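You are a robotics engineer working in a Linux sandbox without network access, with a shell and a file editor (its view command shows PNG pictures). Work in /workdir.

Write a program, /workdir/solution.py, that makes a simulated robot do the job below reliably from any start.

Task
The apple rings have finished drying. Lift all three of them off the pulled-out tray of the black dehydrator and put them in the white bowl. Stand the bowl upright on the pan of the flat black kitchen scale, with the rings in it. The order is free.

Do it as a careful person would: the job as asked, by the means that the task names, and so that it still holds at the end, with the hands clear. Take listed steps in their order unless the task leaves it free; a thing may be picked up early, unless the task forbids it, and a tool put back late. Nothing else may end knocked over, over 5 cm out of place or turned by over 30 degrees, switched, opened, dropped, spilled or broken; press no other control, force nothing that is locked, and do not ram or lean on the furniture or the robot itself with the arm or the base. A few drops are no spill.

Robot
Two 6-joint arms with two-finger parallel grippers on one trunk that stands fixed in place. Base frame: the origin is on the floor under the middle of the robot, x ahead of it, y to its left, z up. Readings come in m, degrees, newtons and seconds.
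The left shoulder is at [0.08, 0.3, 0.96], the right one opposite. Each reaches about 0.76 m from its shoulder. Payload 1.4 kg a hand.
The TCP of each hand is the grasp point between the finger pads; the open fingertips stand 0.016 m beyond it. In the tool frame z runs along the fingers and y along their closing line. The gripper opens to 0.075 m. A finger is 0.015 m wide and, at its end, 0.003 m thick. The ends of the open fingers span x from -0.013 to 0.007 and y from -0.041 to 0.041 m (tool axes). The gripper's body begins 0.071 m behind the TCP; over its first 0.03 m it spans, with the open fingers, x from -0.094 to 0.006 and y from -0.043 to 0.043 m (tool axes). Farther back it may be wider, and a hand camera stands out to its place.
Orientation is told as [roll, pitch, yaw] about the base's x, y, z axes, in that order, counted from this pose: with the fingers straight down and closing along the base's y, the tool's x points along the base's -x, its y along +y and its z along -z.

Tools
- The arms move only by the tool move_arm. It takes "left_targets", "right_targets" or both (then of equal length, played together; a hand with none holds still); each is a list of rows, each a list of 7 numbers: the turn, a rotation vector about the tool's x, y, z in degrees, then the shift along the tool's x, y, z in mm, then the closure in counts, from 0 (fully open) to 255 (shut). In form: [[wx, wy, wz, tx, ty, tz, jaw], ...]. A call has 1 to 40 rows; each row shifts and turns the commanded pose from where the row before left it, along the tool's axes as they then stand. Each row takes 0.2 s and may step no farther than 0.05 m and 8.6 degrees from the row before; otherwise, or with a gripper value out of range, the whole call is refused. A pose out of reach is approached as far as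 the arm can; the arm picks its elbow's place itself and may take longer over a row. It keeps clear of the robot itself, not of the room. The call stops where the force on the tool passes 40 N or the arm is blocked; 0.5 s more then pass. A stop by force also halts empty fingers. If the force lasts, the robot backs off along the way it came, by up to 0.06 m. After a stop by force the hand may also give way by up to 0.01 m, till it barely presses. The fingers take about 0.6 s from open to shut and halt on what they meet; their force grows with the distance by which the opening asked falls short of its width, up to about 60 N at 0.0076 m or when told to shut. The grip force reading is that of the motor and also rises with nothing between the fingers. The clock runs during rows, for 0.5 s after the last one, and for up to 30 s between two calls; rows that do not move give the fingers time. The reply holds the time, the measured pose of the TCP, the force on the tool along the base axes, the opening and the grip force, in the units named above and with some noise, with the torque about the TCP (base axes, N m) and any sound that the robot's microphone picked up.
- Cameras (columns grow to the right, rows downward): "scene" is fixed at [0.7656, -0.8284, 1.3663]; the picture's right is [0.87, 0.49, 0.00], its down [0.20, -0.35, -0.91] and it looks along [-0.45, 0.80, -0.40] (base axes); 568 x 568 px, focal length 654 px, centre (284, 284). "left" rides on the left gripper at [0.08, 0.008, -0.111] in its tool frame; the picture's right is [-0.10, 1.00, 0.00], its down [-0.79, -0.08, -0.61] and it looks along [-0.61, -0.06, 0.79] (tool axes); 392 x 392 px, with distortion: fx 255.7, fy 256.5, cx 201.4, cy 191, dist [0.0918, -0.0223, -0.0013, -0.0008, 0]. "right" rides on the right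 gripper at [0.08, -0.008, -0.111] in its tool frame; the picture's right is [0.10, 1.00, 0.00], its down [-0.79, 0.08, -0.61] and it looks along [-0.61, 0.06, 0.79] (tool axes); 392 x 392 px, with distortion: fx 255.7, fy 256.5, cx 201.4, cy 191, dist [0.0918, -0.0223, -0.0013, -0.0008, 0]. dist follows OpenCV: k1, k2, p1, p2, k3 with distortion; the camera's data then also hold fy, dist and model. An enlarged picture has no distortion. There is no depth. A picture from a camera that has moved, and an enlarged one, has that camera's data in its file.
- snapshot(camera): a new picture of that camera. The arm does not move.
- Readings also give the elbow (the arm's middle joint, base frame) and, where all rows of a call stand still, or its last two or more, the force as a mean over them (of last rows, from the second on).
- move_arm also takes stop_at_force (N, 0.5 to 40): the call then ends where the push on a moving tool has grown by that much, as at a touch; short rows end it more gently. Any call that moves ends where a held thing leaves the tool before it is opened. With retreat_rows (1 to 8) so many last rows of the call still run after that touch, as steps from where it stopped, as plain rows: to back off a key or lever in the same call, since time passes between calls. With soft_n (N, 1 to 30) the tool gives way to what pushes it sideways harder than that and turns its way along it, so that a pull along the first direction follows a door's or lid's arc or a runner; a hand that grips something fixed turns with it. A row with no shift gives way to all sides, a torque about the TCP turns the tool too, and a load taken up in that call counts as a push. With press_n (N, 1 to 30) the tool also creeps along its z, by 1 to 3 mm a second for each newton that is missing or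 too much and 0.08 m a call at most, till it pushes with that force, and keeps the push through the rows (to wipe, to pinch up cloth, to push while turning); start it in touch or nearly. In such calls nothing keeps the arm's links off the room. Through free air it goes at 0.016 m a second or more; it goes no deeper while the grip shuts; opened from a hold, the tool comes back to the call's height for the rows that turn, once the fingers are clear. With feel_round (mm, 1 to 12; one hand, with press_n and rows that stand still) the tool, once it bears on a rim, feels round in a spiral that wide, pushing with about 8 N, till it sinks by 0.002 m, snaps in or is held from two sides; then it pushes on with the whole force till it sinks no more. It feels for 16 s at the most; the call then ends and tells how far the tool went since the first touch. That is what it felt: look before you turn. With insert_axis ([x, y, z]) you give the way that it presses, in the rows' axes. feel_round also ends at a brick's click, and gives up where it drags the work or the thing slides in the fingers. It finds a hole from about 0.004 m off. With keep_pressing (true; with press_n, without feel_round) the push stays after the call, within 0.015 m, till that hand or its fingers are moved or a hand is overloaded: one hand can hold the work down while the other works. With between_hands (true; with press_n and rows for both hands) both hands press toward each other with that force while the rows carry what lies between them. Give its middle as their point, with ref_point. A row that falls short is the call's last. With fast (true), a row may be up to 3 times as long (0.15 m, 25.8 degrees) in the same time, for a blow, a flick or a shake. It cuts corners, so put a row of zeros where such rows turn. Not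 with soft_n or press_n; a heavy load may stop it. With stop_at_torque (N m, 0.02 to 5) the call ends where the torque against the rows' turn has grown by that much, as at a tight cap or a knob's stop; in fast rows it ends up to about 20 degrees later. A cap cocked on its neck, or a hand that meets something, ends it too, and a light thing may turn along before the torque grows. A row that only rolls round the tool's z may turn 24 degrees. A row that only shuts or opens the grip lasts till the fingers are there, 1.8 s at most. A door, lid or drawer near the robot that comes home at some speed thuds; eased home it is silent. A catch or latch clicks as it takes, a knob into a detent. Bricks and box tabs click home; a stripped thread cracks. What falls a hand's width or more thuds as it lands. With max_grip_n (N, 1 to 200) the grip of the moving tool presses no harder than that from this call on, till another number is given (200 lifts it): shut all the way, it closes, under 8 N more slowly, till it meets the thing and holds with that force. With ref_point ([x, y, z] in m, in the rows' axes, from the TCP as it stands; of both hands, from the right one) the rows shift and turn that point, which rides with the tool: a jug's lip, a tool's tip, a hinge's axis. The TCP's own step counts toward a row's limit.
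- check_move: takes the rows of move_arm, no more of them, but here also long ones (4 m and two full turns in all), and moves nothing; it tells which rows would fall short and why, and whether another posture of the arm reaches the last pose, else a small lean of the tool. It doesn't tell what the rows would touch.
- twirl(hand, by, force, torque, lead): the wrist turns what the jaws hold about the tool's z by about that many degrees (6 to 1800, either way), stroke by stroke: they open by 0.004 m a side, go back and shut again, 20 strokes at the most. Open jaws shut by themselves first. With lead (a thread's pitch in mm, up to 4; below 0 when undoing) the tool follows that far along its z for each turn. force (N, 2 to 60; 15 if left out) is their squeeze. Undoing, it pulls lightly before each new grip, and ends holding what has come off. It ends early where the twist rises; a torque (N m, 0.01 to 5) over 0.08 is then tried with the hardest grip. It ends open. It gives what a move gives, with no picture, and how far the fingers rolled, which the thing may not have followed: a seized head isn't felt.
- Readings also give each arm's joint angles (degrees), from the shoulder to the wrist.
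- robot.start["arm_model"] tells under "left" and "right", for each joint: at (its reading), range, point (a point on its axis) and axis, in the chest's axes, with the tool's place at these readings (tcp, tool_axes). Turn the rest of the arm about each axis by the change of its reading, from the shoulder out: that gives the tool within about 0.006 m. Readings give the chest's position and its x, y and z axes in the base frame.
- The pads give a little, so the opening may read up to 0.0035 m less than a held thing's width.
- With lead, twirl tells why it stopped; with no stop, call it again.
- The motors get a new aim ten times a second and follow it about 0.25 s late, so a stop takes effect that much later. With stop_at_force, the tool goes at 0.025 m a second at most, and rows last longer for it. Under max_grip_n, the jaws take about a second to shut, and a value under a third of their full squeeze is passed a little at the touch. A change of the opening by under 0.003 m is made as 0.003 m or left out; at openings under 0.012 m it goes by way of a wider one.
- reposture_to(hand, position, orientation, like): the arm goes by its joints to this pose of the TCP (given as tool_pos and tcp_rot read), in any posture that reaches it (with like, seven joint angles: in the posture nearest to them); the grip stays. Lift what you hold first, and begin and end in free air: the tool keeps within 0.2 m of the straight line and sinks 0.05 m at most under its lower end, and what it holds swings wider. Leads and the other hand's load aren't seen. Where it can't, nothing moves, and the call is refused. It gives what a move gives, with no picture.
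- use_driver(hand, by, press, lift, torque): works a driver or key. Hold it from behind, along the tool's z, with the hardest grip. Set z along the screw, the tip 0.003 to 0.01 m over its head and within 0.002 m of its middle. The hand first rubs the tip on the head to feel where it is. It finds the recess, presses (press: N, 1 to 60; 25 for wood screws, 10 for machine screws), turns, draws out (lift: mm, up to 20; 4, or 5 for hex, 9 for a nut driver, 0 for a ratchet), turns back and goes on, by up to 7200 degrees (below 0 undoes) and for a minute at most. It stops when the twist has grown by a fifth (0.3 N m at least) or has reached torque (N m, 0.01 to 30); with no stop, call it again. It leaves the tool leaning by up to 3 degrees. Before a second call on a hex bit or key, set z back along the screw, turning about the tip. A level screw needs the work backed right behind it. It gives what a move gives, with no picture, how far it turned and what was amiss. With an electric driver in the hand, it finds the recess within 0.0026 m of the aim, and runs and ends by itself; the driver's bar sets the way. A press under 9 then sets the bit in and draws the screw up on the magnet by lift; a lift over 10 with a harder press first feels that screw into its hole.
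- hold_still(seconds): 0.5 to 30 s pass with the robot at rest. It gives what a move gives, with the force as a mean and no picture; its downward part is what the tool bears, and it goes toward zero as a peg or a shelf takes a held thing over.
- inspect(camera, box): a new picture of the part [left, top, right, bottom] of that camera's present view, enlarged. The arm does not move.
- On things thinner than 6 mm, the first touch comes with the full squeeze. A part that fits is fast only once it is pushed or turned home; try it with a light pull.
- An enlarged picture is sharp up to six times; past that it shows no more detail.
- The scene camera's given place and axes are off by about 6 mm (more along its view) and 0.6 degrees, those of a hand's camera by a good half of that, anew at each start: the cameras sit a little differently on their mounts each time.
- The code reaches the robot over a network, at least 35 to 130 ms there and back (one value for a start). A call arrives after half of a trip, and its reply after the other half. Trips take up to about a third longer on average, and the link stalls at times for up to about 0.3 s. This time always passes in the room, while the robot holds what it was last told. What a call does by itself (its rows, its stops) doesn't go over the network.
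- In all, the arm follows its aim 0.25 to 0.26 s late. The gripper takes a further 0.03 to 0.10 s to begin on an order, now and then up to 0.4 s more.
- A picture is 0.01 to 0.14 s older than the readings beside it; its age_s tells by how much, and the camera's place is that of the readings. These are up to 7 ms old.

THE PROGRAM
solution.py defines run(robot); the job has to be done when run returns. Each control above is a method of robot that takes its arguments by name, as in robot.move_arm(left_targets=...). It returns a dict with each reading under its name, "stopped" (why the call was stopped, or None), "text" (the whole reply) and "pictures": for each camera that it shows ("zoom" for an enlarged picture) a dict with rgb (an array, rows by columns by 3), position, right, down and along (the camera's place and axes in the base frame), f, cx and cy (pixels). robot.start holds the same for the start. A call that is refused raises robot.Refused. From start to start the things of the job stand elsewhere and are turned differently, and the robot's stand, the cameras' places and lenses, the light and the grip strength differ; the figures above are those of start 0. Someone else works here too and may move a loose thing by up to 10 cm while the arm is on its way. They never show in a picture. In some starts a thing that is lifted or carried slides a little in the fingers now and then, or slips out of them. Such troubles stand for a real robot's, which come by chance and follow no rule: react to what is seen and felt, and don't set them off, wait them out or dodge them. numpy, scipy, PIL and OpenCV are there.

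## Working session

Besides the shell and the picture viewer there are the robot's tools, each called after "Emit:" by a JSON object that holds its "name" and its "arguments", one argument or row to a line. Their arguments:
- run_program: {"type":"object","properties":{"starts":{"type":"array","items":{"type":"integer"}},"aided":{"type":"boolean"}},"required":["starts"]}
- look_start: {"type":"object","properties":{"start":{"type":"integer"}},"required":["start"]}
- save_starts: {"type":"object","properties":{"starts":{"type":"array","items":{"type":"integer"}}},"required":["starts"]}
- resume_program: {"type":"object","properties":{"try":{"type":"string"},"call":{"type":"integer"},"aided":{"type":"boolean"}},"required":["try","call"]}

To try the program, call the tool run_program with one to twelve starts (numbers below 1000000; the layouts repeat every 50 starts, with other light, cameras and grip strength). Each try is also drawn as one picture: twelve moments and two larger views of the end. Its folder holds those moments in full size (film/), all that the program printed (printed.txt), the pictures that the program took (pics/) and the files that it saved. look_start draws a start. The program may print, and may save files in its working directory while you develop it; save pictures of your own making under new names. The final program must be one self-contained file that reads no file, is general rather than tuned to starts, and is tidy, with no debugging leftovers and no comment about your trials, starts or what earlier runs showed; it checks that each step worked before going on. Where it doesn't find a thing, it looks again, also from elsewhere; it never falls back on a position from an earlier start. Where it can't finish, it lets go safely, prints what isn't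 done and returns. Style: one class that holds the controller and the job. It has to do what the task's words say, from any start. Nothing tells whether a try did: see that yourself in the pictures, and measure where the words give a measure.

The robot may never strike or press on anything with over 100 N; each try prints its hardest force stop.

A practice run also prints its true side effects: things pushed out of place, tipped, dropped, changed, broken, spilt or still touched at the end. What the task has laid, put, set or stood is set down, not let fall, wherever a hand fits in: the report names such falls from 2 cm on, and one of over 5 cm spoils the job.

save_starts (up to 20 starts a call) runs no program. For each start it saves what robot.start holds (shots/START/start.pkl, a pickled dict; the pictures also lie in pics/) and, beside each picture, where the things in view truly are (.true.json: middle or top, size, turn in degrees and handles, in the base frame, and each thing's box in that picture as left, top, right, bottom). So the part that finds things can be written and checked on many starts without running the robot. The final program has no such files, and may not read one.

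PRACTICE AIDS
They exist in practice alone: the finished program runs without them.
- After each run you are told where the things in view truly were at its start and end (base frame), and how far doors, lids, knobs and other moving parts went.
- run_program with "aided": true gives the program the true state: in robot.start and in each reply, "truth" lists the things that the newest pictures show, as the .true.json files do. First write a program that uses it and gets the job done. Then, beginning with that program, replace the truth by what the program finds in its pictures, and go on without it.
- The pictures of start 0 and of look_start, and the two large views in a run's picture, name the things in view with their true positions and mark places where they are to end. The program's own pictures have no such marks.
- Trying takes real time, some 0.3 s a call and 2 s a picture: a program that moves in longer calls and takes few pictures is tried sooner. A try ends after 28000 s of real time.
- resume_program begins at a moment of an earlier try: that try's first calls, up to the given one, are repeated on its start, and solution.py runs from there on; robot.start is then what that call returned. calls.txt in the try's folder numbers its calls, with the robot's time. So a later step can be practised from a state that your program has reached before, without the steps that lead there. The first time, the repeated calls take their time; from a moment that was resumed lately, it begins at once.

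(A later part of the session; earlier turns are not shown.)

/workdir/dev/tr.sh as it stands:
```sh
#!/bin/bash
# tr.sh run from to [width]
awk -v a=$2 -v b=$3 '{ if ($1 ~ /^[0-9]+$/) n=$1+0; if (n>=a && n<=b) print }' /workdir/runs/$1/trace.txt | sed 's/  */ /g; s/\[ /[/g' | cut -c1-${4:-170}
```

```bash
cd /workdir/dev; cat p_head.py p_init.py p_job.py
```

```text
"""Puts the dried apple rings into the bowl and stands the bowl on the kitchen scale.

Things are found by fitting their outlines to the edges in a picture.  The arms'
readings are some degrees and millimetres off, so every grip and every set-down is
steered by that hand's own camera, which is first calibrated on the fingertips.
Lengths are in metres, angles in degrees, places in the base frame.
"""
from types import SimpleNamespace

import cv2
import numpy as np
from scipy.spatial.transform import Rotation

HANDS = ("left", "right")
UP = np.array([0.0, 0.0, 1.0])
FINGERS_DOWN = np.diag([-1.0, 1.0, -1.0])

# The workplace: the stretch of counter to search, and a height that clears what stands on it.
COUNTER_Z = 0.91
HEIGHT_DOUBT = 0.03
WORK_ZONE = np.array([[0.28, -0.70], [0.85, 0.60]])
TRAVEL_Z = COUNTER_Z + 0.125

# The things.  A ring's place is the middle of its upper face, the bowl's the middle
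# of its foot, the scale's the middle of its top.
RING_COUNT = 3
RING_RADIUS = 0.032
RING_UNDERSIDE_RADIUS = 0.0337
BOWL_RADIUS = 0.0748
BOWL_WALL = 0.004
BOWL_RIM_Z = 0.067
BOWL_SPHERE_Z = 0.072
BOWL_FOOT_RADIUS = 0.034
BOWL_WALL_SLOPE = 20.0
BOWL_PROFILE = ((0.036, 0.0), (0.058, 0.024), (0.071, 0.046), (0.077, 0.070))
SCALE_HALF = np.array([0.110, 0.085])
SCALE_CORNER_RADIUS = 0.022
SCALE_HEIGHT = 0.018
SCALE_DISPLAY = np.array([[-0.100, -0.030], [-0.0756, -0.030], [-0.0756, 0.030], [-0.100, 0.030]])
PAN_OFFSET = 0.018
PAN_HALF = 0.07
TRAY_HEIGHT = 0.031
RING_GRIP_N = 4
BOWL_GRIP_N = 60

# The gripper, in tool axes.  Finger points are measured from the finger's inner face.
# Footprint and shafts are what the tilted hand and its fingers cover from above, with the fingertips at the origin.
FULL_OPENING = 0.075
SHUT = 255
FINGERTIP = np.array([0.004, 0.0, 0.016])
PINCH_DEPTH = 0.0042
FINGER_OUTLINE = np.array([[0.006, 0.0067, -0.008], [0.005, 0.0036, 0.0145], [0.0053, 0.0023, 0.016],
                           [0.0053, 0.0, 0.016], [-0.0055, -0.001, 0.010], [-0.0142, -0.001, -0.001]])
FINGER_HULL = np.array([[0.007, 0.0, 0.016], [0.007, 0.004, 0.016], [-0.007, 0.0, 0.016], [-0.02, 0.0, 0.0],
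                        [-0.09, 0.0, -0.05], [-0.09, 0.02, -0.06], [0.007, 0.0, -0.06], [0.007, 0.026, -0.058]])
BODY_HULL = np.array([[x, y, z] for x in (-0.094, 0.007) for y in (-0.065, 0.065) for z in (-0.1, -0.05)])
GRIPPER_FOOTPRINT = np.array([[0.0, 0.043, 0.0], [0.0, -0.043, 0.0], [-0.03, 0.055, 0.0], [-0.03, -0.055, 0.0],
                              [-0.06, 0.06, 0.0], [-0.06, -0.06, 0.0], [-0.14, 0.02, 0.0], [-0.14, -0.02, 0.0]])
FINGER_SHAFTS = np.array([[x, y, 0.016] for x in (-0.01, 0.0, 0.01) for y in (-0.048, -0.038, 0.038, 0.048)])
CLEAR_SIGHT = np.array([-0.29, 0.0, 0.957])
HELD_BOWL_SPHERE = np.array([-0.006, 0.073, 0.005])

# The arms: a posture with the elbow up, the least bend that the elbow is to keep,
# and how far a hand at least turns inward to take a ring.
POSTURE = np.array([0.0, 30.0, 0.0, 80.0, 20.0, 90.0, 0.0])
ELBOW, LEAST_ELBOW_BEND = 3, 28.0
LEAST_SLANT = 20.0


class AppleRingJob:
    """The controller and the job.  A step that goes wrong raises RuntimeError and is tried afresh."""

    def __init__(self, robot):
        self.robot = robot
        self.reading = robot.start
        self.models = self._models()
        self.arms = {hand: self._arm(hand) for hand in HANDS}
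        self.bowl = self.bowl_from_afar = self.bowl_brought_to = self.scale = self.scale_missed_at = None
        self.loose_rings, self.missed_grips = [], []
        self.rings_in_bowl = 0
        self.counter_searched = False

    def _arm(self, hand):
        """One arm's build, and what is known about its state."""
        start = self.robot.start
        model, picture = start["arm_model"][hand], start["pictures"][hand]
        chest, chest_axes = np.array(start["chest position"]), np.array(start["chest axes"])
        place, axes = self._read(hand)
        limits = np.array(model["range"], float)
        limits[ELBOW, 0] = LEAST_ELBOW_BEND
        camera = axes.T @ (picture["position"] - place)
        return SimpleNamespace(
            angles=np.array(model["at"]), limits=limits, points=chest + model["point"] @ chest_axes,
            directions=model["axis"] @ chest_axes, tcp=chest + model["tcp"] @ chest_axes,
            tool=(model["tool_axes"] @ chest_axes).T, aim=(place, axes), jaw=0, lean=np.eye(3), held=None,
            camera_axes=axes.T @ self._camera_axes(picture), camera_given=camera, camera_place=camera, calibrated=False)

    # ------------------------------------------------------------------ looking

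    def _face(self, hand, place, distance):
        """Takes the hand to where its camera sees this place clear of the fingers, as steeply as it can."""
        for tilt in range(15, 46, 5):
            axes = self._pointing(self._azimuth(hand, place), tilt)
            tcp = place - axes @ (self.arms[hand].camera_place + distance * CLEAR_SIGHT)
            tcp[2] = max(tcp[2], TRAVEL_Z)
            if self._at_ease(hand, tcp, axes):
                break
        self._travel(hand, tcp, axes)

    def _see(self, view, model, near=None, within=0.14):
        fits = self._find(view, model, near, within)
        if near is not None and model is self.models.ring:
            fits.sort(key=lambda fit: self._gap(fit.place, near))
        return self._levelled(view, fits)

    def _levelled(self, view, fits):
        """Things at rest lie level, so a tilt that they seem to have corrects the hand's lean, and their places."""
        if fits and view.camera in HANDS:
            arm = self.arms[view.camera]
            correction = Rotation.from_rotvec(np.cross(fits[0].axis, UP)).as_matrix()
            turn = self._turn("z", self._azimuth(view.camera, view.tcp))
            lean = turn.T @ correction @ turn @ arm.lean
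            if self._angle(lean) < 7:
                arm.lean = lean
                view.tool, view.axes = correction @ view.tool, correction @ view.axes
                view.origin = view.tcp + correction @ (view.origin - view.tcp)
                for fit in fits:
                    fit.axis = correction @ fit.axis
                    fit.pose[:5] = *(view.tcp + correction @ (fit.place - view.tcp)), *(fit.axis[:2] / fit.axis[2])
        return fits

    def _lookouts(self, hand, model, known=None, everywhere=True):
        """Places worth a look: the last known one, what the scene camera shows, then all the counter in reach."""
        if known:
            yield known.place
        for fit in self._find(self._snapshot("scene"), model):
            yield np.r_[fit.place[:2], model.height]
        foot = self.arms[hand].points[0]
        for radius in (0.5, 0.38) if everywhere else ():
            for azimuth in -np.sign(foot[1]) * np.array([25, 0, 48, -20]):
                yield np.r_[foot[:2] + radius * self._turn("z", azimuth)[:2, 0], model.height]

    def _look_for(self, hand, model, known):
        for place in self._lookouts(hand, model, known):
            self._face(hand, place + self._turn("z", self._azimuth(hand, place)) @ model.focus, model.distance)
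            view = self._snapshot(hand)
            if model is self.models.scale and self._bowl_on_pan():
                self._mask_bowl(view, self.bowl)
            fits = self._see(view, model, place, 0.25)
            if fits:
                return fits[0]
        raise RuntimeError(f"the {model.name} is not to be seen")

    def _look_for_bowl(self, hand):
        self.bowl = self._look_for(hand, self.models.bowl, self.bowl)

    def _see_bowl_from_afar(self):
        return (self._find(self._snapshot("scene"), self.models.bowl, self.bowl.place) or [None])[0]

    def _bowl_shift(self):
        """How far the scene camera shows the bowl to have moved since a hand was over it; NaN if it cannot tell."""
        now = self.bowl_from_afar and self._see_bowl_from_afar()
        return self._beside(now.view, now.place, self.bowl_from_afar.place) if now else np.nan

    def _look_for_scale(self):
        self.scale = self._look_for("right", self.models.scale, self.scale)

    def _see_loose_rings(self, view, near, within):
        rings = self._see(view, self.models.ring, near, within)
        for ring in rings:
            if self._upside_down(view, ring):
                ring.pose[:3] = view.origin + (ring.place - view.origin) * RING_UNDERSIDE_RADIUS / RING_RADIUS
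        return [ring for ring in rings if not self._lies_in_bowl(view, ring.place)]

    def _note_rings(self, view, near=None):
        """Brings the list of loose rings up to date for the part of the counter that this view shows."""
        found = self._see_loose_rings(view, near, 0.4)
        hidden = [ring for ring in self.loose_rings
                  if not self._lookup(view.free, self._project(view, ring.place + 0.04 * self._circle(8)[1])).all()
                  and all(self._gap(ring.place, new.place) > 0.05 for new in found)]
        self.loose_rings = found + hidden
        return found

    def _other_rings(self, ring):
        return [other for other in self.loose_rings if self._gap(other.place, ring.place) > 0.04]

    def _lies_in_bowl(self, view, ring):
        """Whether a ring has light ground round it, and is seen through the bowl's mouth."""
        around = self._colours(view, ring + 0.042 * self._circle(24)[1])
        if len(around) and np.percentile(around[:, 1], 30) < 50:
            return False
        bowl = (self._find(view, self.models.bowl, ring - 0.015 * UP, 0.1) or [self.bowl])[0]
        mouth, sight = bowl.place + BOWL_RIM_Z * bowl.axis, ring - view.origin
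        entry = view.origin + sight * ((mouth - view.origin) @ bowl.axis) / (sight @ bowl.axis)
        return np.linalg.norm(entry - mouth) < BOWL_RADIUS - 0.005 or self._gap(bowl.place, ring) < 0.04

    def _look_for_rings(self):
        """Looks from one place after another until a loose ring turns up; in earnest while some are missing."""
        for hand in HANDS:
            self._take_over(hand)
            for place in self._lookouts(hand, self.models.ring, everywhere=self.rings_in_bowl < RING_COUNT):
                if self._gap(place, self.bowl.place) > 0.055:
                    self._face(hand, place, self.models.ring.distance)
                    if self._note_rings(self._snapshot(hand)):
                        return
        self.counter_searched = True

    def _bowl_shows_rings(self):
        """Whether the last view of the bowl has a ring in it, or at least some red skin."""
        pile = [RING_RADIUS * self._circle(36)[1] + height * UP for height in np.arange(0.004, 0.034, 0.002)]
        skin = self._red(self._colours(self.bowl.view, self.bowl.place + np.vstack(pile)))
        return skin.sum() > 3 or bool(self._find(self.bowl.view, self.models.ring, self.bowl.place + 0.02 * UP, 0.05))

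    def _take_over(self, hand):
        """Clears the other hand out of the way."""
        self._park("left" if hand == "right" else "right")

    # ------------------------------------------------------------------ the rings

    def _overhung(self, ring, azimuth):
        """For a ring on the light counter: the share of the fingers' way down in which the dark tray shows."""
        face, ground = (np.median(self._colours(ring.view, ring.place + radius * self._circle(24)[1])[:, 1])
                        for radius in (0.021, 0.042))
        shafts = self._colours(ring.view, ring.place + FINGER_SHAFTS @ self._turn("z", azimuth).T)
        return np.sum(shafts[:, 1] < 0.6 * ground) / len(FINGER_SHAFTS) if ground > 0.45 * face else 0.0

    def _ring_grip(self, hand, ring, from_above=None):
        """A pose with the fingertips down on either side of the ring and clear of other things, or None.

        The hand comes from its shoulder, slanting inward as it will over the bowl.  It swings round where the ring
        lies askew, was seen from above to lie by the tray's edge, or has been missed; after a miss it reaches deeper.
        """
        missed = [miss.azimuth for miss in self.missed_grips
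                  if miss.hand == hand and self._gap(miss.ring, ring.place) < 0.025]
        if len(missed) > 4:
            return None
        tips = ring.place - (PINCH_DEPTH + 0.001 * min(len(missed), 3)) * ring.axis
        others = np.array([other.place for other in self._other_rings(ring)]).reshape(-1, 1, 3)
        inward = -np.sign(self.arms[hand].points[0, 1])
        ahead = inward * max(inward * self._azimuth(hand, ring.place), LEAST_SLANT)
        choices = []
        for swing in (0, -12, 12, -23, 23, -35, 35, -47, 47, -60, 60):
            azimuth = ahead + swing
            away, across, upward = ring.axis @ self._turn("z", azimuth)
            roll, steeper = -np.degrees(np.arctan2(across, upward)), max(np.degrees(np.arctan2(away, upward)) - 7, 0)
            drawback = abs(swing) + 5 * max(abs(roll) - 7, 0) + sum(100 for old in missed if abs(old - azimuth) < 18)
            drawback += 180 * self._overhung(from_above, azimuth) if from_above else 0
            choices.append((drawback, azimuth, roll, steeper))
        for _, azimuth, roll, steeper in sorted(choices, key=lambda choice: choice[0]):
            gripper = ring.place + GRIPPER_FOOTPRINT @ self._turn("z", azimuth).T
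            if self._gap(gripper, self.bowl.place).min() < BOWL_RADIUS + 0.016:
                continue
            if self._gap(gripper[:2], others).min(initial=1) < RING_RADIUS + 0.004:
                continue
            for tilt, short in ((38, 0), (42, 0), (45, 0), (48, 0), (48, 0.006)):
                axes = self._pointing(azimuth, tilt - steeper, roll)
                place = tips - short * self._outward(hand, ring.place) - axes @ FINGERTIP
                if self._at_ease(hand, place, axes):
                    return SimpleNamespace(hand=hand, ring=ring.place, azimuth=azimuth, place=place, axes=axes)
        return None

    def _ring_drop(self, hand, most_tilt=50):
        """Places for the TCP just within the rim on the tray's side and low in the bowl, and its axes; or None."""
        bowl = self.bowl.place
        outward = self._outward(hand, bowl)
        for tilt in range(34, most_tilt + 1, 2):
            axes = self._pointing(self._azimuth(hand, bowl), tilt)
            beyond = min(0.003 + 0.0011 * (tilt - 34), 0.014)
            height = 0.021 + 0.0004 * (tilt - 34) + 0.004 * self.rings_in_bowl
            inside = bowl + beyond * outward + height * UP - axes @ FINGERTIP
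            over = bowl + 0.02 * (np.cross(UP, outward) - outward) + (BOWL_RIM_Z + 0.018) * UP - axes @ FINGERTIP
            if self._at_ease(hand, inside, axes, 0.004) and self._at_ease(hand, over, axes, 0.004):
                return over, inside, axes
        return None

    def _hover_over(self, hand, ring):
        """Closes in on a ring, looking again at each stage; gives it as last seen, and the pose to grip it in."""
        grip, hover = self._ring_grip(hand, ring), 0.05
        self._face(hand, ring.place, self.models.ring.distance)
< truncated lines 280-329 >
...se RuntimeError(f"the {held.name} is not between the fingers")

    def _way_into_bowl(self, hand):
        drop = self._ring_drop(hand)
        if drop is None:
            raise RuntimeError(f"the {hand} hand cannot reach into the bowl")
        return drop

    def _hover_over_bowl(self, hand):
        """Brings the hand to rest over the bowl, where it sees best how the bowl stands."""
        from_afar = self._see_bowl_from_afar()
        for _ in range(4):
            over, _, axes = self._way_into_bowl(hand)
            self._rise(hand, over[2] + 0.005, pace=0.02)
            self._go(hand, over, axes, within=0.005, pace=0.025)
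            view, expected = self._snapshot(hand), self.bowl.place
            if self.arms[hand].held:
                self._check_hold(hand)
                ring = view.tcp + view.tool @ FINGERTIP + 0.035 * self._circle(12)[1]
                self._mask(view, np.vstack([ring - 0.002 * UP, ring + 0.008 * UP]))
            fits = self._see(view, self.models.bowl, expected)
            if fits:
                self.bowl = fits[0]
            else:
                self._look_for_bowl(hand)
            if fits and np.linalg.norm(self.bowl.place - expected) < 0.012:
                self.bowl_from_afar = from_afar
                return
        raise RuntimeError("the hand does not come to rest over the bowl")

    def _put_ring(self, hand):
        """Carries the ring low along the tray, then over the rim, and lets it go just above the bottom.

        It stops above the bowl for a look only where the scene camera cannot vouch that the bowl has stayed.
        """
        over, place = self._way_into_bowl(hand)[0], self._pose(hand)[0]
        if place[1] - over[1] > 0.19:
            place = np.array([place[0], over[1] + 0.15, max(place[2], over[2] - 0.035)])
            self._go(hand, place, self._pointing(self._azimuth(hand, place), 40), pace=0.025)
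        if not self._bowl_shift() < 0.005:
            self._hover_over_bowl(hand)
        over, inside, axes = self._way_into_bowl(hand)
        self._rise(hand, over[2] + 0.005, pace=0.02)
        self._check_hold(hand)
        way = [self._past(hand, over, axes, least_sag=0.007), self._past(hand, 0.15 * over + 0.85 * inside, axes)]
        self._aim(hand, way, pace=0.025)
        if self._bowl_shift() > 0.012:
            raise RuntimeError("the bowl was moved")
        self._go(hand, inside, axes, within=0.003, pace=0.01)
        self._check_hold(hand)
        self._grip(hand, self._opening(hand) + 0.008)
        self.arms[hand].held = None
        self.rings_in_bowl += 1
        self._go(hand, inside - 0.085 * axes[:, 2] + 0.012 * UP, axes, pace=0.015)
        self._grip(hand, FULL_OPENING)

    # ------------------------------------------------------------------ the bowl

    def _bowl_grip(self):
        """A pose that pinches the near rim: along the wall, or leaning out as far as the reach demands."""
        bowl, stance = self.bowl.place, Rotation.from_rotvec(np.cross(UP, self.bowl.axis)).as_matrix()
        place = bowl + stance @ ((BOWL_WALL - BOWL_RADIUS) * self._outward("right", bowl) + (BOWL_RIM_Z - 0.011) * UP)
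        for tilt in np.arange(BOWL_WALL_SLOPE, 40, 2):
            axes = stance @ self._pointing(self._azimuth("right", bowl), tilt) @ self._turn("z", 90)
            if self._at_ease("right", place, axes, sag=0.02):
                break
        return place, axes

    def _hover_at_rim(self):
        """Brings the right hand to rest just over the near rim, where its camera looks down into the bowl."""
        for _ in range(5):
            expected = self.bowl.place
            place, axes = self._bowl_grip()
            self._travel("right", place - 0.035 * axes[:, 2] + 0.02 * UP, axes, within=0.005)
            fits = self._see(self._snapshot("right"), self.models.bowl, expected)
            if not fits:
                raise RuntimeError("the bowl went out of sight")
            self.bowl = fits[0]
            if np.linalg.norm(self.bowl.place - expected) < 0.008:
                return
        raise RuntimeError("the hand does not come to rest over the bowl's rim")

    def _pick_bowl(self):
        self._grip("right", 0.045)
        self._hover_at_rim()
        place, axes = self._bowl_grip()
        self._go("right", place, axes, within=0.003, pace=0.012)
        self.counter_searched = False
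        self._grip("right", 0.0, BOWL_GRIP_N)
        self.arms["right"].held = SimpleNamespace(
            name="bowl", place=place, axes=axes, width=(0.0015, 0.022), foot=None, axis=None, support=0.0)
        self._check_hold("right")
        self._watch_bowl()

    def _hold_bowl_at(self, foot, within, pace):
        """Moves the held bowl until its foot is at this place, as level as the reach allows."""
        held = self.arms["right"].held
        level = self._pointing(self._azimuth("right", foot), BOWL_WALL_SLOPE) @ self._turn("z", 90)
        level = Rotation.from_rotvec(np.cross(level @ held.axis, UP)).as_matrix() @ level
        for tilt in range(0, 20, 2):
            axes = self._tilted_out("right", foot, level, tilt)
            if self._at_ease("right", foot - axes @ held.foot, axes, sag=0.016):
                break
        dip = BOWL_FOOT_RADIUS * np.sin(np.radians(tilt))
        self._go("right", foot + dip * UP - axes @ held.foot, axes, within, pace)
        self._check_hold("right")

    def _watch_bowl(self):
        """Sees how the bowl now sits in the fingers; gives the view, with the bowl masked."""
        view, held = self._snapshot("right"), self.arms["right"].held
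        bowl = self._find_held_bowl(view)
        if bowl is None:
            raise RuntimeError("the bowl does not sit well in the fingers")
        if bowl.support > held.support or np.linalg.norm(bowl.axis @ view.tool - held.axis) > 0.1:
            held.foot, held.axis = (bowl.place - view.tcp) @ view.tool, bowl.axis @ view.tool
            held.support = bowl.support
        self._mask_bowl(view, bowl)
        return view

    def _carry_bowl(self, goal, recheck=None):
        """Takes the bowl just clear of the ground to the goal, which recheck may amend from a view on arrival."""
        self._pick_bowl()
        start = self.bowl.place
        height = max(start[2], goal[2]) + 0.016
        self._hold_bowl_at(np.r_[start[:2], height], 0.005, 0.008)
        self._watch_bowl()
        self._hold_bowl_at(np.r_[start[:2], height], 0.005, 0.008)
        self._hold_bowl_at(np.r_[goal[:2], height], 0.005, 0.015)
        view = self._watch_bowl()
        if recheck:
            goal = np.r_[recheck(view)[:2], goal[2]]
            self._hold_bowl_at(np.r_[goal[:2], height], 0.005, 0.015)
        self._set_down("right", height - goal[2])
        self._grip("right", 0.038)
        self.arms["right"].held = None
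        place, axes = self._pose("right")
        self._go("right", place - 0.035 * axes[:, 2] + 0.025 * UP, axes, pace=0.012)
        self._grip("right", FULL_OPENING)
        self.bowl.pose[:3] = goal
        self._look_for_bowl("right")

    def _room_by_tray(self):
        """How far the tray's side lies to the left of the bowl's middle, as the left hand sees it."""
        rings = np.array([ring.place for ring in self.loose_rings])
        ring = rings[self._gap(rings, self.bowl.place).argmin()]
        self._take_over("left")
        self._face("left", 0.4 * ring + 0.6 * self.bowl.place + 0.02 * UP, 0.3)
        view = self._snapshot("left")
        bowl = (self._see(view, self.models.bowl, self.bowl.place) or [self.bowl])[0].place
        along = rings[:, 0].min() + np.arange(-0.04, 0.06, 0.004)
        rooms = np.arange(0.04, ring[1] - bowl[1] - RING_RADIUS, 0.002)
        lines = [self._colours(view, np.array([[x, bowl[1] + room, bowl[2] + TRAY_HEIGHT] for x in along]))
                 for room in rooms]
        light = np.array([np.log(np.percentile(line[:, 1], 30) + 5) if len(line) > 8 else np.nan for line in lines])
        steps = np.nan_to_num([light[k - 5:k].mean() - light[k:k + 5].mean() for k in range(5, len(light) - 4)])
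        return rooms[5 + steps.argmax()] if steps.max(initial=0) > 0.4 else None

    def _loading_place(self):
        """The free spot beside the tray that is nearest to the left arm; the counter reaches as far as the scale."""
        room = self._room_by_tray()
        self._take_over("right")
        self._look_for_scale()
        self._look_for_bowl("right")
        bowl = self.bowl.place
        front = self.scale.place[0] - SCALE_HALF @ abs(self._scale_axes()[0])
        xs = front + BOWL_FOOT_RADIUS + np.arange(0, 0.2, 0.004)
        ys = bowl[1] + (room - BOWL_RADIUS - 0.003 if room else 0.0) - np.arange(0, 0.1, 0.004)
        spots = np.stack(np.meshgrid(xs, ys, self._counter_level()), -1).reshape(-1, 3)
        free = self._gap_to_scale(spots) > 0.065
        for ring in self.loose_rings:
            free &= self._gap(spots, ring.place) > 0.13
        return min(spots[free], key=lambda spot: self._gap(spot, self.arms["left"].points[0]), default=bowl)

    def _bring_bowl(self):
        """Stands the bowl where the left hand reaches into it with ease, unless it is about there already."""
        spot = self._loading_place()
        foot = self.arms["left"].points[0]
        if self._gap(spot, foot) < self._gap(self.bowl.place, foot) - 0.012:
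            self._carry_bowl(spot)
        self.bowl_brought_to = self.bowl.place

    # ------------------------------------------------------------------ the scale

    def _scale_axes(self):
        return self._turn("z", np.degrees(self.scale.pose[5]))[:, :2]

    def _gap_to_scale(self, places):
        beyond = abs((places - self.scale.place) @ self._scale_axes()) - SCALE_HALF
        return np.linalg.norm(np.maximum(beyond, 0), axis=-1)

    def _counter_level(self):
        """The counter's height as the right arm reads it, taken from where it sees the bowl stand."""
        return self.bowl.place[2] - SCALE_HEIGHT * (self._gap_to_scale(self.bowl.place) == 0)

    def _pan(self):
        return self.scale.place + PAN_OFFSET * self._scale_axes()[:, 0]

    def _bowl_on_pan(self):
        return bool(self.bowl and self.scale and self.bowl.axis[2] > 0.99
                    and self._gap(self.bowl.place, self._pan()) < PAN_HALF - BOWL_FOOT_RADIUS - 0.011)

    def _pan_beneath(self, view):
        """The pan's middle as seen past the held bowl.  An unseen scale is trusted only if it proved to have stayed."""
        model = self.models.scale
        fits = self._find_again(view, model, self.scale) or self._find(view, model, self.scale.place)
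        if fits:
            self.scale = self._levelled(view, fits)[0]
        elif self.scale_missed_at is None or self._gap(self.scale_missed_at, self.scale.place) > 0.015:
            self.scale_missed_at = self.scale.place
            raise RuntimeError("the scale is not to be seen beneath the bowl")
        return self._pan()

    def _weigh_bowl(self):
        self._take_over("right")
        self._look_for_scale()
        self._look_for_bowl("right")
        if not self._bowl_on_pan():
            self._carry_bowl(np.r_[self._pan()[:2], self._counter_level() + SCALE_HEIGHT], self._pan_beneath)
            self.loose_rings = []
            self._look_for_scale()
        if not self._bowl_shows_rings():
            self._hover_at_rim()
        if not self._bowl_shows_rings():
            self.rings_in_bowl = 0

    # ------------------------------------------------------------------ the job

    def _advance(self):
        """Does the next thing that is still to be done; tells whether there was one."""
        if self.bowl is None:
            self._take_over("right")
            self._look_for_bowl("right")
        if not self.loose_rings and not self.counter_searched:
            self._look_for_rings()
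        for hand in ("right", "left") if self._bowl_on_pan() else ("left",):
            rings = [ring for ring in self.loose_rings if self._ring_grip(hand, ring)]
            brought = self.bowl_brought_to is not None and self._gap(self.bowl.place, self.bowl_brought_to) < 0.03
            if rings and hand == "left" and not brought and not self._ring_drop(hand, most_tilt=42):
                self._bring_bowl()
                return True
            if rings and self._ring_drop(hand):
                self._take_over(hand)
                if self.bowl.view.camera != hand:
                    self._look_for_bowl(hand)
                    self._hover_over_bowl(hand)
                    return True
                self._pick_ring(hand, min(rings, key=lambda ring: self._gap(ring.place, self.bowl.place)))
                self._put_ring(hand)
                return True
        if not self._bowl_on_pan():
            self._weigh_bowl()
            return True
        return False

    def _put_back(self, hand, held):
        if self._gap(self._pose(hand)[0], held.place) > 0.02:
            self._rise(hand, held.place[2] + (0.035 if held.name == "bowl" else 0.08), pace=0.01)
            above = np.r_[held.place[:2], self._pose(hand)[0][2]]
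            self._go(hand, above, held.axes, within=0.006, pace=0.015)
        if self._pose(hand)[0][2] > held.place[2] + 0.004:
            self._set_down(hand, self._pose(hand)[0][2] - held.place[2])

    def _let_go(self, hand):
        """Puts back what the hand still holds once its fingers have settled, and lifts it clear."""
        arm = self.arms[hand]
        held, arm.held = arm.held, None
        if held:
            self._play(hand, np.zeros((15, 6)))
            if self._opening(hand) > 0.0015:
                self._put_back(hand, held)
        if arm.jaw == SHUT:
            self._grip(hand, self._opening(hand) + 0.025)
        self._rise(hand, pace=0.02)
        self._grip(hand, FULL_OPENING)

    def _clear_hands(self):
        for hand in HANDS:
            try:
                self._let_go(hand)
                self._park(hand)
            except (RuntimeError, self.robot.Refused) as setback:
                print(f"While drawing back: {setback}.")

    def run(self):
        for hand in HANDS:
            self._calibrate(hand, self.robot.start["pictures"][hand])
        self._clear_hands()
        for _ in range(30):
            try:
                if not self._advance():
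                    break
            except (RuntimeError, self.robot.Refused) as setback:
                print(f"Trying again, as {setback}.")
                self._clear_hands()
        self._clear_hands()
        if self.loose_rings:
            print(f"Not done: {len(self.loose_rings)} of the rings could not be put in the bowl.")
        elif self.rings_in_bowl < RING_COUNT:
            print(f"Not sure: no ring lies about, but only {self.rings_in_bowl} were seen to go into the bowl.")
        if not self._bowl_on_pan():
            print("Not done: the bowl does not stand on the scale's pan.")


def run(robot):
    AppleRingJob(robot).run()
```

```bash
cd /workdir/dev; grep -n "_hover_over(self" -A 58 p_job.py; ./tr.sh 027_start285 85 135 220; ./tr.sh 027_start285 210 260 220
```

```text
179:    def _hover_over(self, hand, ring):
180-        """Closes in on a ring, looking again at each stage; gives it as last seen, and the pose to grip it in."""
181-        grip, hover = self._ring_grip(hand, ring), 0.05
182-        self._face(hand, ring.place, self.models.ring.distance)
183-        self.loose_rings = self._other_rings(ring)
184-        found = from_above = self._note_rings(self._snapshot(hand), ring.place)
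185-        for _ in range(7):
186-            if not found:
187-                break
188-            ring, grip = found[0], self._ring_grip(hand, found[0], from_above[0])
189-            if grip is None:
190-                raise RuntimeError(f"the {hand} hand cannot get at a ring")
191-            if hover == 0:
192-                return ring, grip
193-            self._travel(hand, grip.place + hover * ring.axis, grip.axes, within=0.004)
194-            self.loose_rings = self._other_rings(ring)
195-            found = self._see_loose_rings(self._snapshot(hand), ring.place, 0.14)
196-            if found:
197-                moved = np.linalg.norm(found[0].place - ring.place)
198-                hover = 0.05 if moved > 0.03 else 0.022 if moved > 0.005 or hover > 0.03 else 0
199-                self.loose_rings = [found[0]] + self._other_rings(found[0])
200-        self.missed_grips.append(grip)
201-        raise RuntimeError("a ring is not where it was seen")
202-
203-    def _pinch_ring(self, hand, ring):
204-        """Shuts the fingers on a ring where it lies; gives it as last seen, and the grip."""
205-        self._grip(hand, FULL_OPENING)
206-        ring, grip = self._hover_over(hand, ring)
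207-        self._go(hand, grip.place, grip.axes, within=0.0018, pace=0.008)
208-        self.missed_grips.append(grip)
209-        face = ring.place + 0.02 * self._circle(24)[1] @ self._frames(ring.pose[None])[0]
210-        colours = self._colours(self._snapshot(hand), face)
211-        if np.sum(colours[:, 1] > 70) < 0.6 * len(colours) or np.linalg.norm(self._pose(hand)[0] - grip.place) > 0.008:
212-            raise RuntimeError("the fingers did not come down round the ring")
213-        self._grip(hand, 0.0, RING_GRIP_N)
214-        return ring, grip
215-
216-    def _pick_ring(self, hand, ring):
217-        """Lifts a ring.  One that keeps the fingers at its full width sits on two bulges, so it is taken anew."""
218-        self.counter_searched = False
219-        ring, grip = self._pinch_ring(hand, ring)
220-        if self._opening(hand) > 2 * RING_RADIUS - 0.002 and self._ring_grip(hand, ring):
221-            ring, grip = self._pinch_ring(hand, ring)
222-        self.arms[hand].held = SimpleNamespace(name="ring", place=grip.place, axes=grip.axes, width=(0.045, 0.068))
223-        self._check_hold(hand)
224-        self._go(hand, grip.place + 0.028 * UP, grip.axes, within=0.006, pace=0.01)
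225-        self._check_hold(hand)
226-        self.missed_grips.pop()
227-        self.loose_rings = self._other_rings(ring)
228-
229-    def _check_hold(self, hand):
230-        held = self.arms[hand].held
231-        if not held.width[0] < self._opening(hand) < held.width[1]:
232-            raise RuntimeError(f"the {held.name} is not between the fingers")
233-
234-    def _way_into_bowl(self, hand):
235-        drop = self._ring_drop(hand)
236-        if drop is None:
237-            raise RuntimeError(f"the {hand} hand cannot reach into the bowl")
85 t110 go l [299.9 299.9 1055. ] tilt15 n1 err [3.9 -0.7 -3.8] 0.5deg trail [-3. 0.1 1.3] w75.0
85 t110 grip r 75 -> w74.8 F0.1
85 t110 _PICK_RING left
85 t110 grip l 75 -> w75.0 F0.1
86 t112 go l [490.8 252.2 1070.5] tilt20 n1 err [-4.3 2.6 2.2] 0.4deg trail [1.3 -2.5 -0.9] w75.0
87 t112 FIND l ring [535.2 251.6 933.4] s0.95 tilt[-0.4 1.6] e[-4.8 1.6 -0.6]; ('true', [0.498, -0.006, 0.936], 9)
88 t113 go l [528. 257.8 1035. ] tilt38 n1 err [2.6 -2.9 -5.6] 1.2deg trail [-1.3 0.4 4.7] w75.0
89 t114 go l [528. 257.8 993.9] tilt38 n1 err [-0.5 -0.6 1.1] 0.3deg trail [-0.8 0.9 3.6] w75.0
90 t114 FIND l ring [539. 253.1 936.7] s0.94 tilt[0.4 -1.2] e[-1. 3.1 2.7]; ('true', [0.498, -0.006, 0.936], 9)
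94 t118 go l [533.1 254.2 969.8] tilt38 n4 err [-0.4 -0.6 -3.2] 0.6deg trail [1.7 -1.6 4.8] w75.0
95 t118 FIND l ring [540. 250.6 937.3] s0.96 tilt[0.4 -0.4] e[0. 0.6 3.3]; ('true', [0.498, -0.006, 0.936], 9)
97 t121 go l [534. 252.7 948.3] tilt38 n2 err [-0.3 0.2 0.6] 0.2deg trail [-0.2 -2. -5. ] w75.0
99 t123 grip l 0 -> w58.3 F5.7
101 t125 go l [534. 252.7 976.3] tilt38 n2 err [-0.2 0.5 -3.7] 0.7deg trail [2.5 -1.3 9.8] w58.3
101 t125 _PUT_RING left
102 t127 go l [533.8 74.1 980.6] tilt40 n1 err [0.8 -0. 11.7] 1.8deg trail [1.7 -1.3 -1.9] w58.3
103 t127 FIND s bowl [464. -107.6 917.4] s0.76 tilt[0.1 -0.9] e[4. -0.6 7.4];
103 t127 SHIFT 0.6 at [81.6 179.1 62.6] [[0.46, -0.107, 0.944]]
104 t129 go l [534.6 74.1 1020.6] tilt42 n1 err [-0.5 -0.1 -0.6] 0.0deg trail [2.2 -1.2 -1.4] w58.3
106 t131 FIND s bowl [463.7 -107.5 917.2] s0.60 tilt[0.5 -0.6] e[3.7 -0.5 7.2];
106 t131 SHIFT 0.7 at [4.8 2.9 38.6] [[0.46, -0.107, 0.944]]
110 t135 go l [458.1 -106.3 955.6] tilt34 n4 err [-0.4 -0.4 0. ] 0.2deg trail [0.2 -0.4 -3.1] w58.3
111 t136 grip l 66 -> w66.4 F0.1
113 t139 go l [424.8 -72.4 1038. ] tilt34 n2 err [0.3 -0.3 6. ] 0.3deg trail [-1.7 -0.1 4.5] w66.4
114 t140 grip l 75 -> w75.0 F0.1
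114 t140 _LOOK_FOR_RINGS
115 t140 FIND s ring ('true', [0.498, -0.006, 0.936], 9) ('true', [0.466, -0.108, 0.927], 0) ('true', [0.462, -0.107, 0.921], 0)
116 t145 go l [463.5 105. 1055.9] tilt25 n1 err [-1.1 -1.2 -2.5] 0.6deg trail [-0.6 1.3 7.8] w75.0
117 t145 FIND l ring [498.5 -4.3 938.6] s0.93 tilt[8.7 5.5] e[0.5 1.7 -0.4]; ('true', [0.498, -0.006, 0.936], 9)
117 t145 _PICK_RING left
117 t145 grip l 75 -> w75.0 F0.0
118 t146 go l [443.6 26.5 1059.4] tilt30 n1 err [-1.2 1.9 2.4] 0.3deg trail [0.6 -0.6 5.4] w75.0
119 t146 FIND l ring [495.1 -3.9 941.3] s0.95 tilt[8.8 5.3] e[-2.9 2.1 2.3]; ('true', [0.498, -0.006, 0.936], 9)
121 t150 go l [503.7 7.4 1035. ] tilt39 n2 err [-40. 26.5 -0.2] 0.4deg trail [0.5 0.2 -1.8] w75.0
127 t155 go l [503.7 7.4 1001.2] tilt39 n6 err [-17.9 11.5 -1.8] 0.1deg trail [0.1 -0.5 2.9] w75.0
128 t155 FIND l ring [496.2 -6.6 942.5] s0.79 tilt[8.6 5.5] e[-1.8 -0.6 3.5]; ('true', [0.498, -0.006, 0.936], 9)
130 t161 go l [500.4 2.1 974.9] tilt39 n2 err [-1.8 0.5 -2.3] 0.4deg trail [-1.4 -1.6 -2.3] w75.0
131 t161 FIND l ring [503.4 29. 961.5] s0.61 tilt[3.1 -0.7] e[5.4 35. 22.5]; ('true', [0.498, -0.006, 0.936], 9)
133 t163 go l [498.6 2.6 1035. ] tilt40 n2 err [-32.9 20.7 4.5] 0.8deg trail [0.5 1.8 -0. ] w75.0
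134 t165 go l [499. 26.6 1035. ] tilt38 n1 err [0.2 4. -1.5] 0.3deg trail [0.3 -2.3 1.5] w75.0
135 t166 go l [499. 26.6 1019.9] tilt38 n1 err [1.4 -1.1 2.2] 0.3deg trail [-1. -1.2 -0.7] w75.0
210 t272 FIND l ring [500.7 -5.4 944.5] s0.94 tilt[6.1 6. ] e[2.7 0.6 5.5]; [476.4 -116.9 929.1] s0.70 tilt[4. -5.6] e[10.4 -8.9 -0.9]; ('true', [0.498, -0.006, 0.936], 9)
210 t272 FIND l bowl [466.8 -109.2 912.5] s0.81 tilt[-2.2 -0.4] e[6.8 -2.2 2.5];
211 t275 go l [505.9 7. 1035. ] tilt42 n1 err [-32.2 19.6 0.2] 0.6deg trail [0.5 0.1 -3.8] w75.0
216 t280 go l [505.9 7. 1001.3] tilt42 n5 err [-13.1 7.8 -1.2] 0.4deg trail [0.1 -1. 0.1] w75.0
217 t280 FIND l ring [499.3 -6.2 943.7] s0.82 tilt[5.4 6.1] e[1.3 -0.2 4.7]; ('true', [0.498, -0.006, 0.936], 9)
218 t282 go l [501.2 3.2 972.8] tilt42 n1 err [0.6 1.7 1.3] 0.3deg trail [-0.5 -2.7 -1.2] w75.0
219 t282 FIND l ring [502.2 18.8 955.9] s0.60 tilt[0.7 2.5] e[4.2 24.8 16.9]; ('true', [0.498, -0.006, 0.936], 9)
221 t284 go l [501.8 4.9 1035. ] tilt40 n2 err [-29.3 17. 2.3] 0.1deg trail [0.2 1.4 5. ] w75.0
222 t286 go l [498.3 17.8 1035. ] tilt38 n1 err [1.2 3.3 -1.2] 0.5deg trail [-1. -1.9 6.2] w75.0
223 t287 go l [498.3 17.8 983.6] tilt38 n1 err [-1. 0.4 -0.2] 0.4deg trail [-0.1 -2.3 6.4] w75.0
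224 t287 FIND l ring [499.2 -7.1 942.3] s0.88 tilt[5. 3.2] e[1.2 -1.1 3.3]; ('true', [0.498, -0.006, 0.936], 9)
226 t290 go l [497.3 18.2 1035. ] tilt38 n2 err [-0.5 -0.3 -0.4] 0.2deg trail [0. -1.7 -5.3] w75.0
227 t291 go l [501. 0.5 1035. ] tilt38 n1 err [-35. 22.7 -2. ] 0.5deg trail [0.3 -0.6 -3.3] w75.0
229 t293 go l [501. 0.5 972. ] tilt38 n2 err [-1.7 1.8 0.7] 0.2deg trail [-0.5 -3. -6. ] w75.0
230 t293 FIND l ring [497.8 -7.5 943. ] s0.75 tilt[4.7 3.5] e[-0.2 -1.5 4. ]; ('true', [0.498, -0.006, 0.936], 9)
236 t299 go l [497.6 -1.2 950.9] tilt38 n6 err [0.2 -1.2 3.7] 0.3deg trail [-4.2 1.6 -12.7] w75.0
238 t301 grip l 0 -> w60.9 F4.6
240 t304 go l [497.6 -1.2 978.9] tilt38 n2 err [-3.4 1.6 -1.9] 0.8deg trail [0.9 -0.7 1.9] w60.9
240 t304 _PUT_RING left
241 t304 FIND s bowl [459.7 -100. 912.7] s0.76 tilt[0.4 -1.1] e[-0.3 7. 2.7];
241 t304 SHIFT 0.2 at [33.7 101.8 46.9] [[0.46, -0.107, 0.944]]
243 t306 go l [494.2 0.4 1020.6] tilt38 n2 err [-23. 15.7 0.8] 0.2deg trail [-0.2 -0.4 7.7] w60.9
245 t309 FIND s bowl [465. -109.2 918.5] s0.61 tilt[0.4 -0.3] e[5. -2.2 8.5];
245 t309 SHIFT 0.6 at [2.7 4. 52.1] [[0.46, -0.107, 0.944]]
247 t312 go l [458.1 -106.3 959.6] tilt34 n2 err [1.2 -1.9 0.6] 0.4deg trail [-1.7 -0.5 -3.7] w60.9
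248 t313 grip l 69 -> w69.1 F0.1
250 t316 go l [424.8 -72.4 1042. ] tilt34 n2 err [-0.8 -1. 6.7] 0.9deg trail [-1.5 1.3 4. ] w69.1
251 t317 grip l 75 -> w75.0 F0.0
251 t317 _LOOK_FOR_RINGS
252 t317 FIND s ring ('true', [0.464, -0.106, 0.933], 0) ('true', [0.466, -0.108, 0.927], 0) ('true', [0.462, -0.107, 0.921], 0)
253 t323 go l [299.9 299.9 1055. ] tilt15 n1 err [2.2 1.3 1.8] 0.3deg trail [-2.9 -0.3 1.3] w75.0
254 t323 FIND s ring ('true', [0.464, -0.106, 0.933], 0) ('true', [0.466, -0.108, 0.927], 0) ('true', [0.462, -0.107, 0.921], 0)
254 t323 _WEIGH_BOWL
255 t328 go r [422.5 -314.3 1079.2] tilt20 n1 err [-3.7 2.6 0.3] 1.0deg trail [2.8 -1.6 -0.2] w74.8
256 t328 FIND r scale [532.7 -333.2 923.3] s0.84 tilt[1.2 0.1] e[2.7 -3.2 -4.7];
257 t336 go r [408.7 -122.2 1085.8] tilt25 n1 err [0.1 -4.7 1.9] 1.0deg trail [2.6 3.1 -2.1] w74.8
258 t336 FIND r bowl [465.1 -108. 911.2] s0.95 tilt[-1.1 -0.6] e[5.1 -1. 1.2];
258 t336 _CARRY_BOWL
259 t338 grip r 45 -> w44.9 F0.1
260 t341 go r [387. -145.2 1035. ] tilt20 n1 err [1.5 2.5 -3.6] 0.8deg trail [0.6 0. 1.6] w44.9
```

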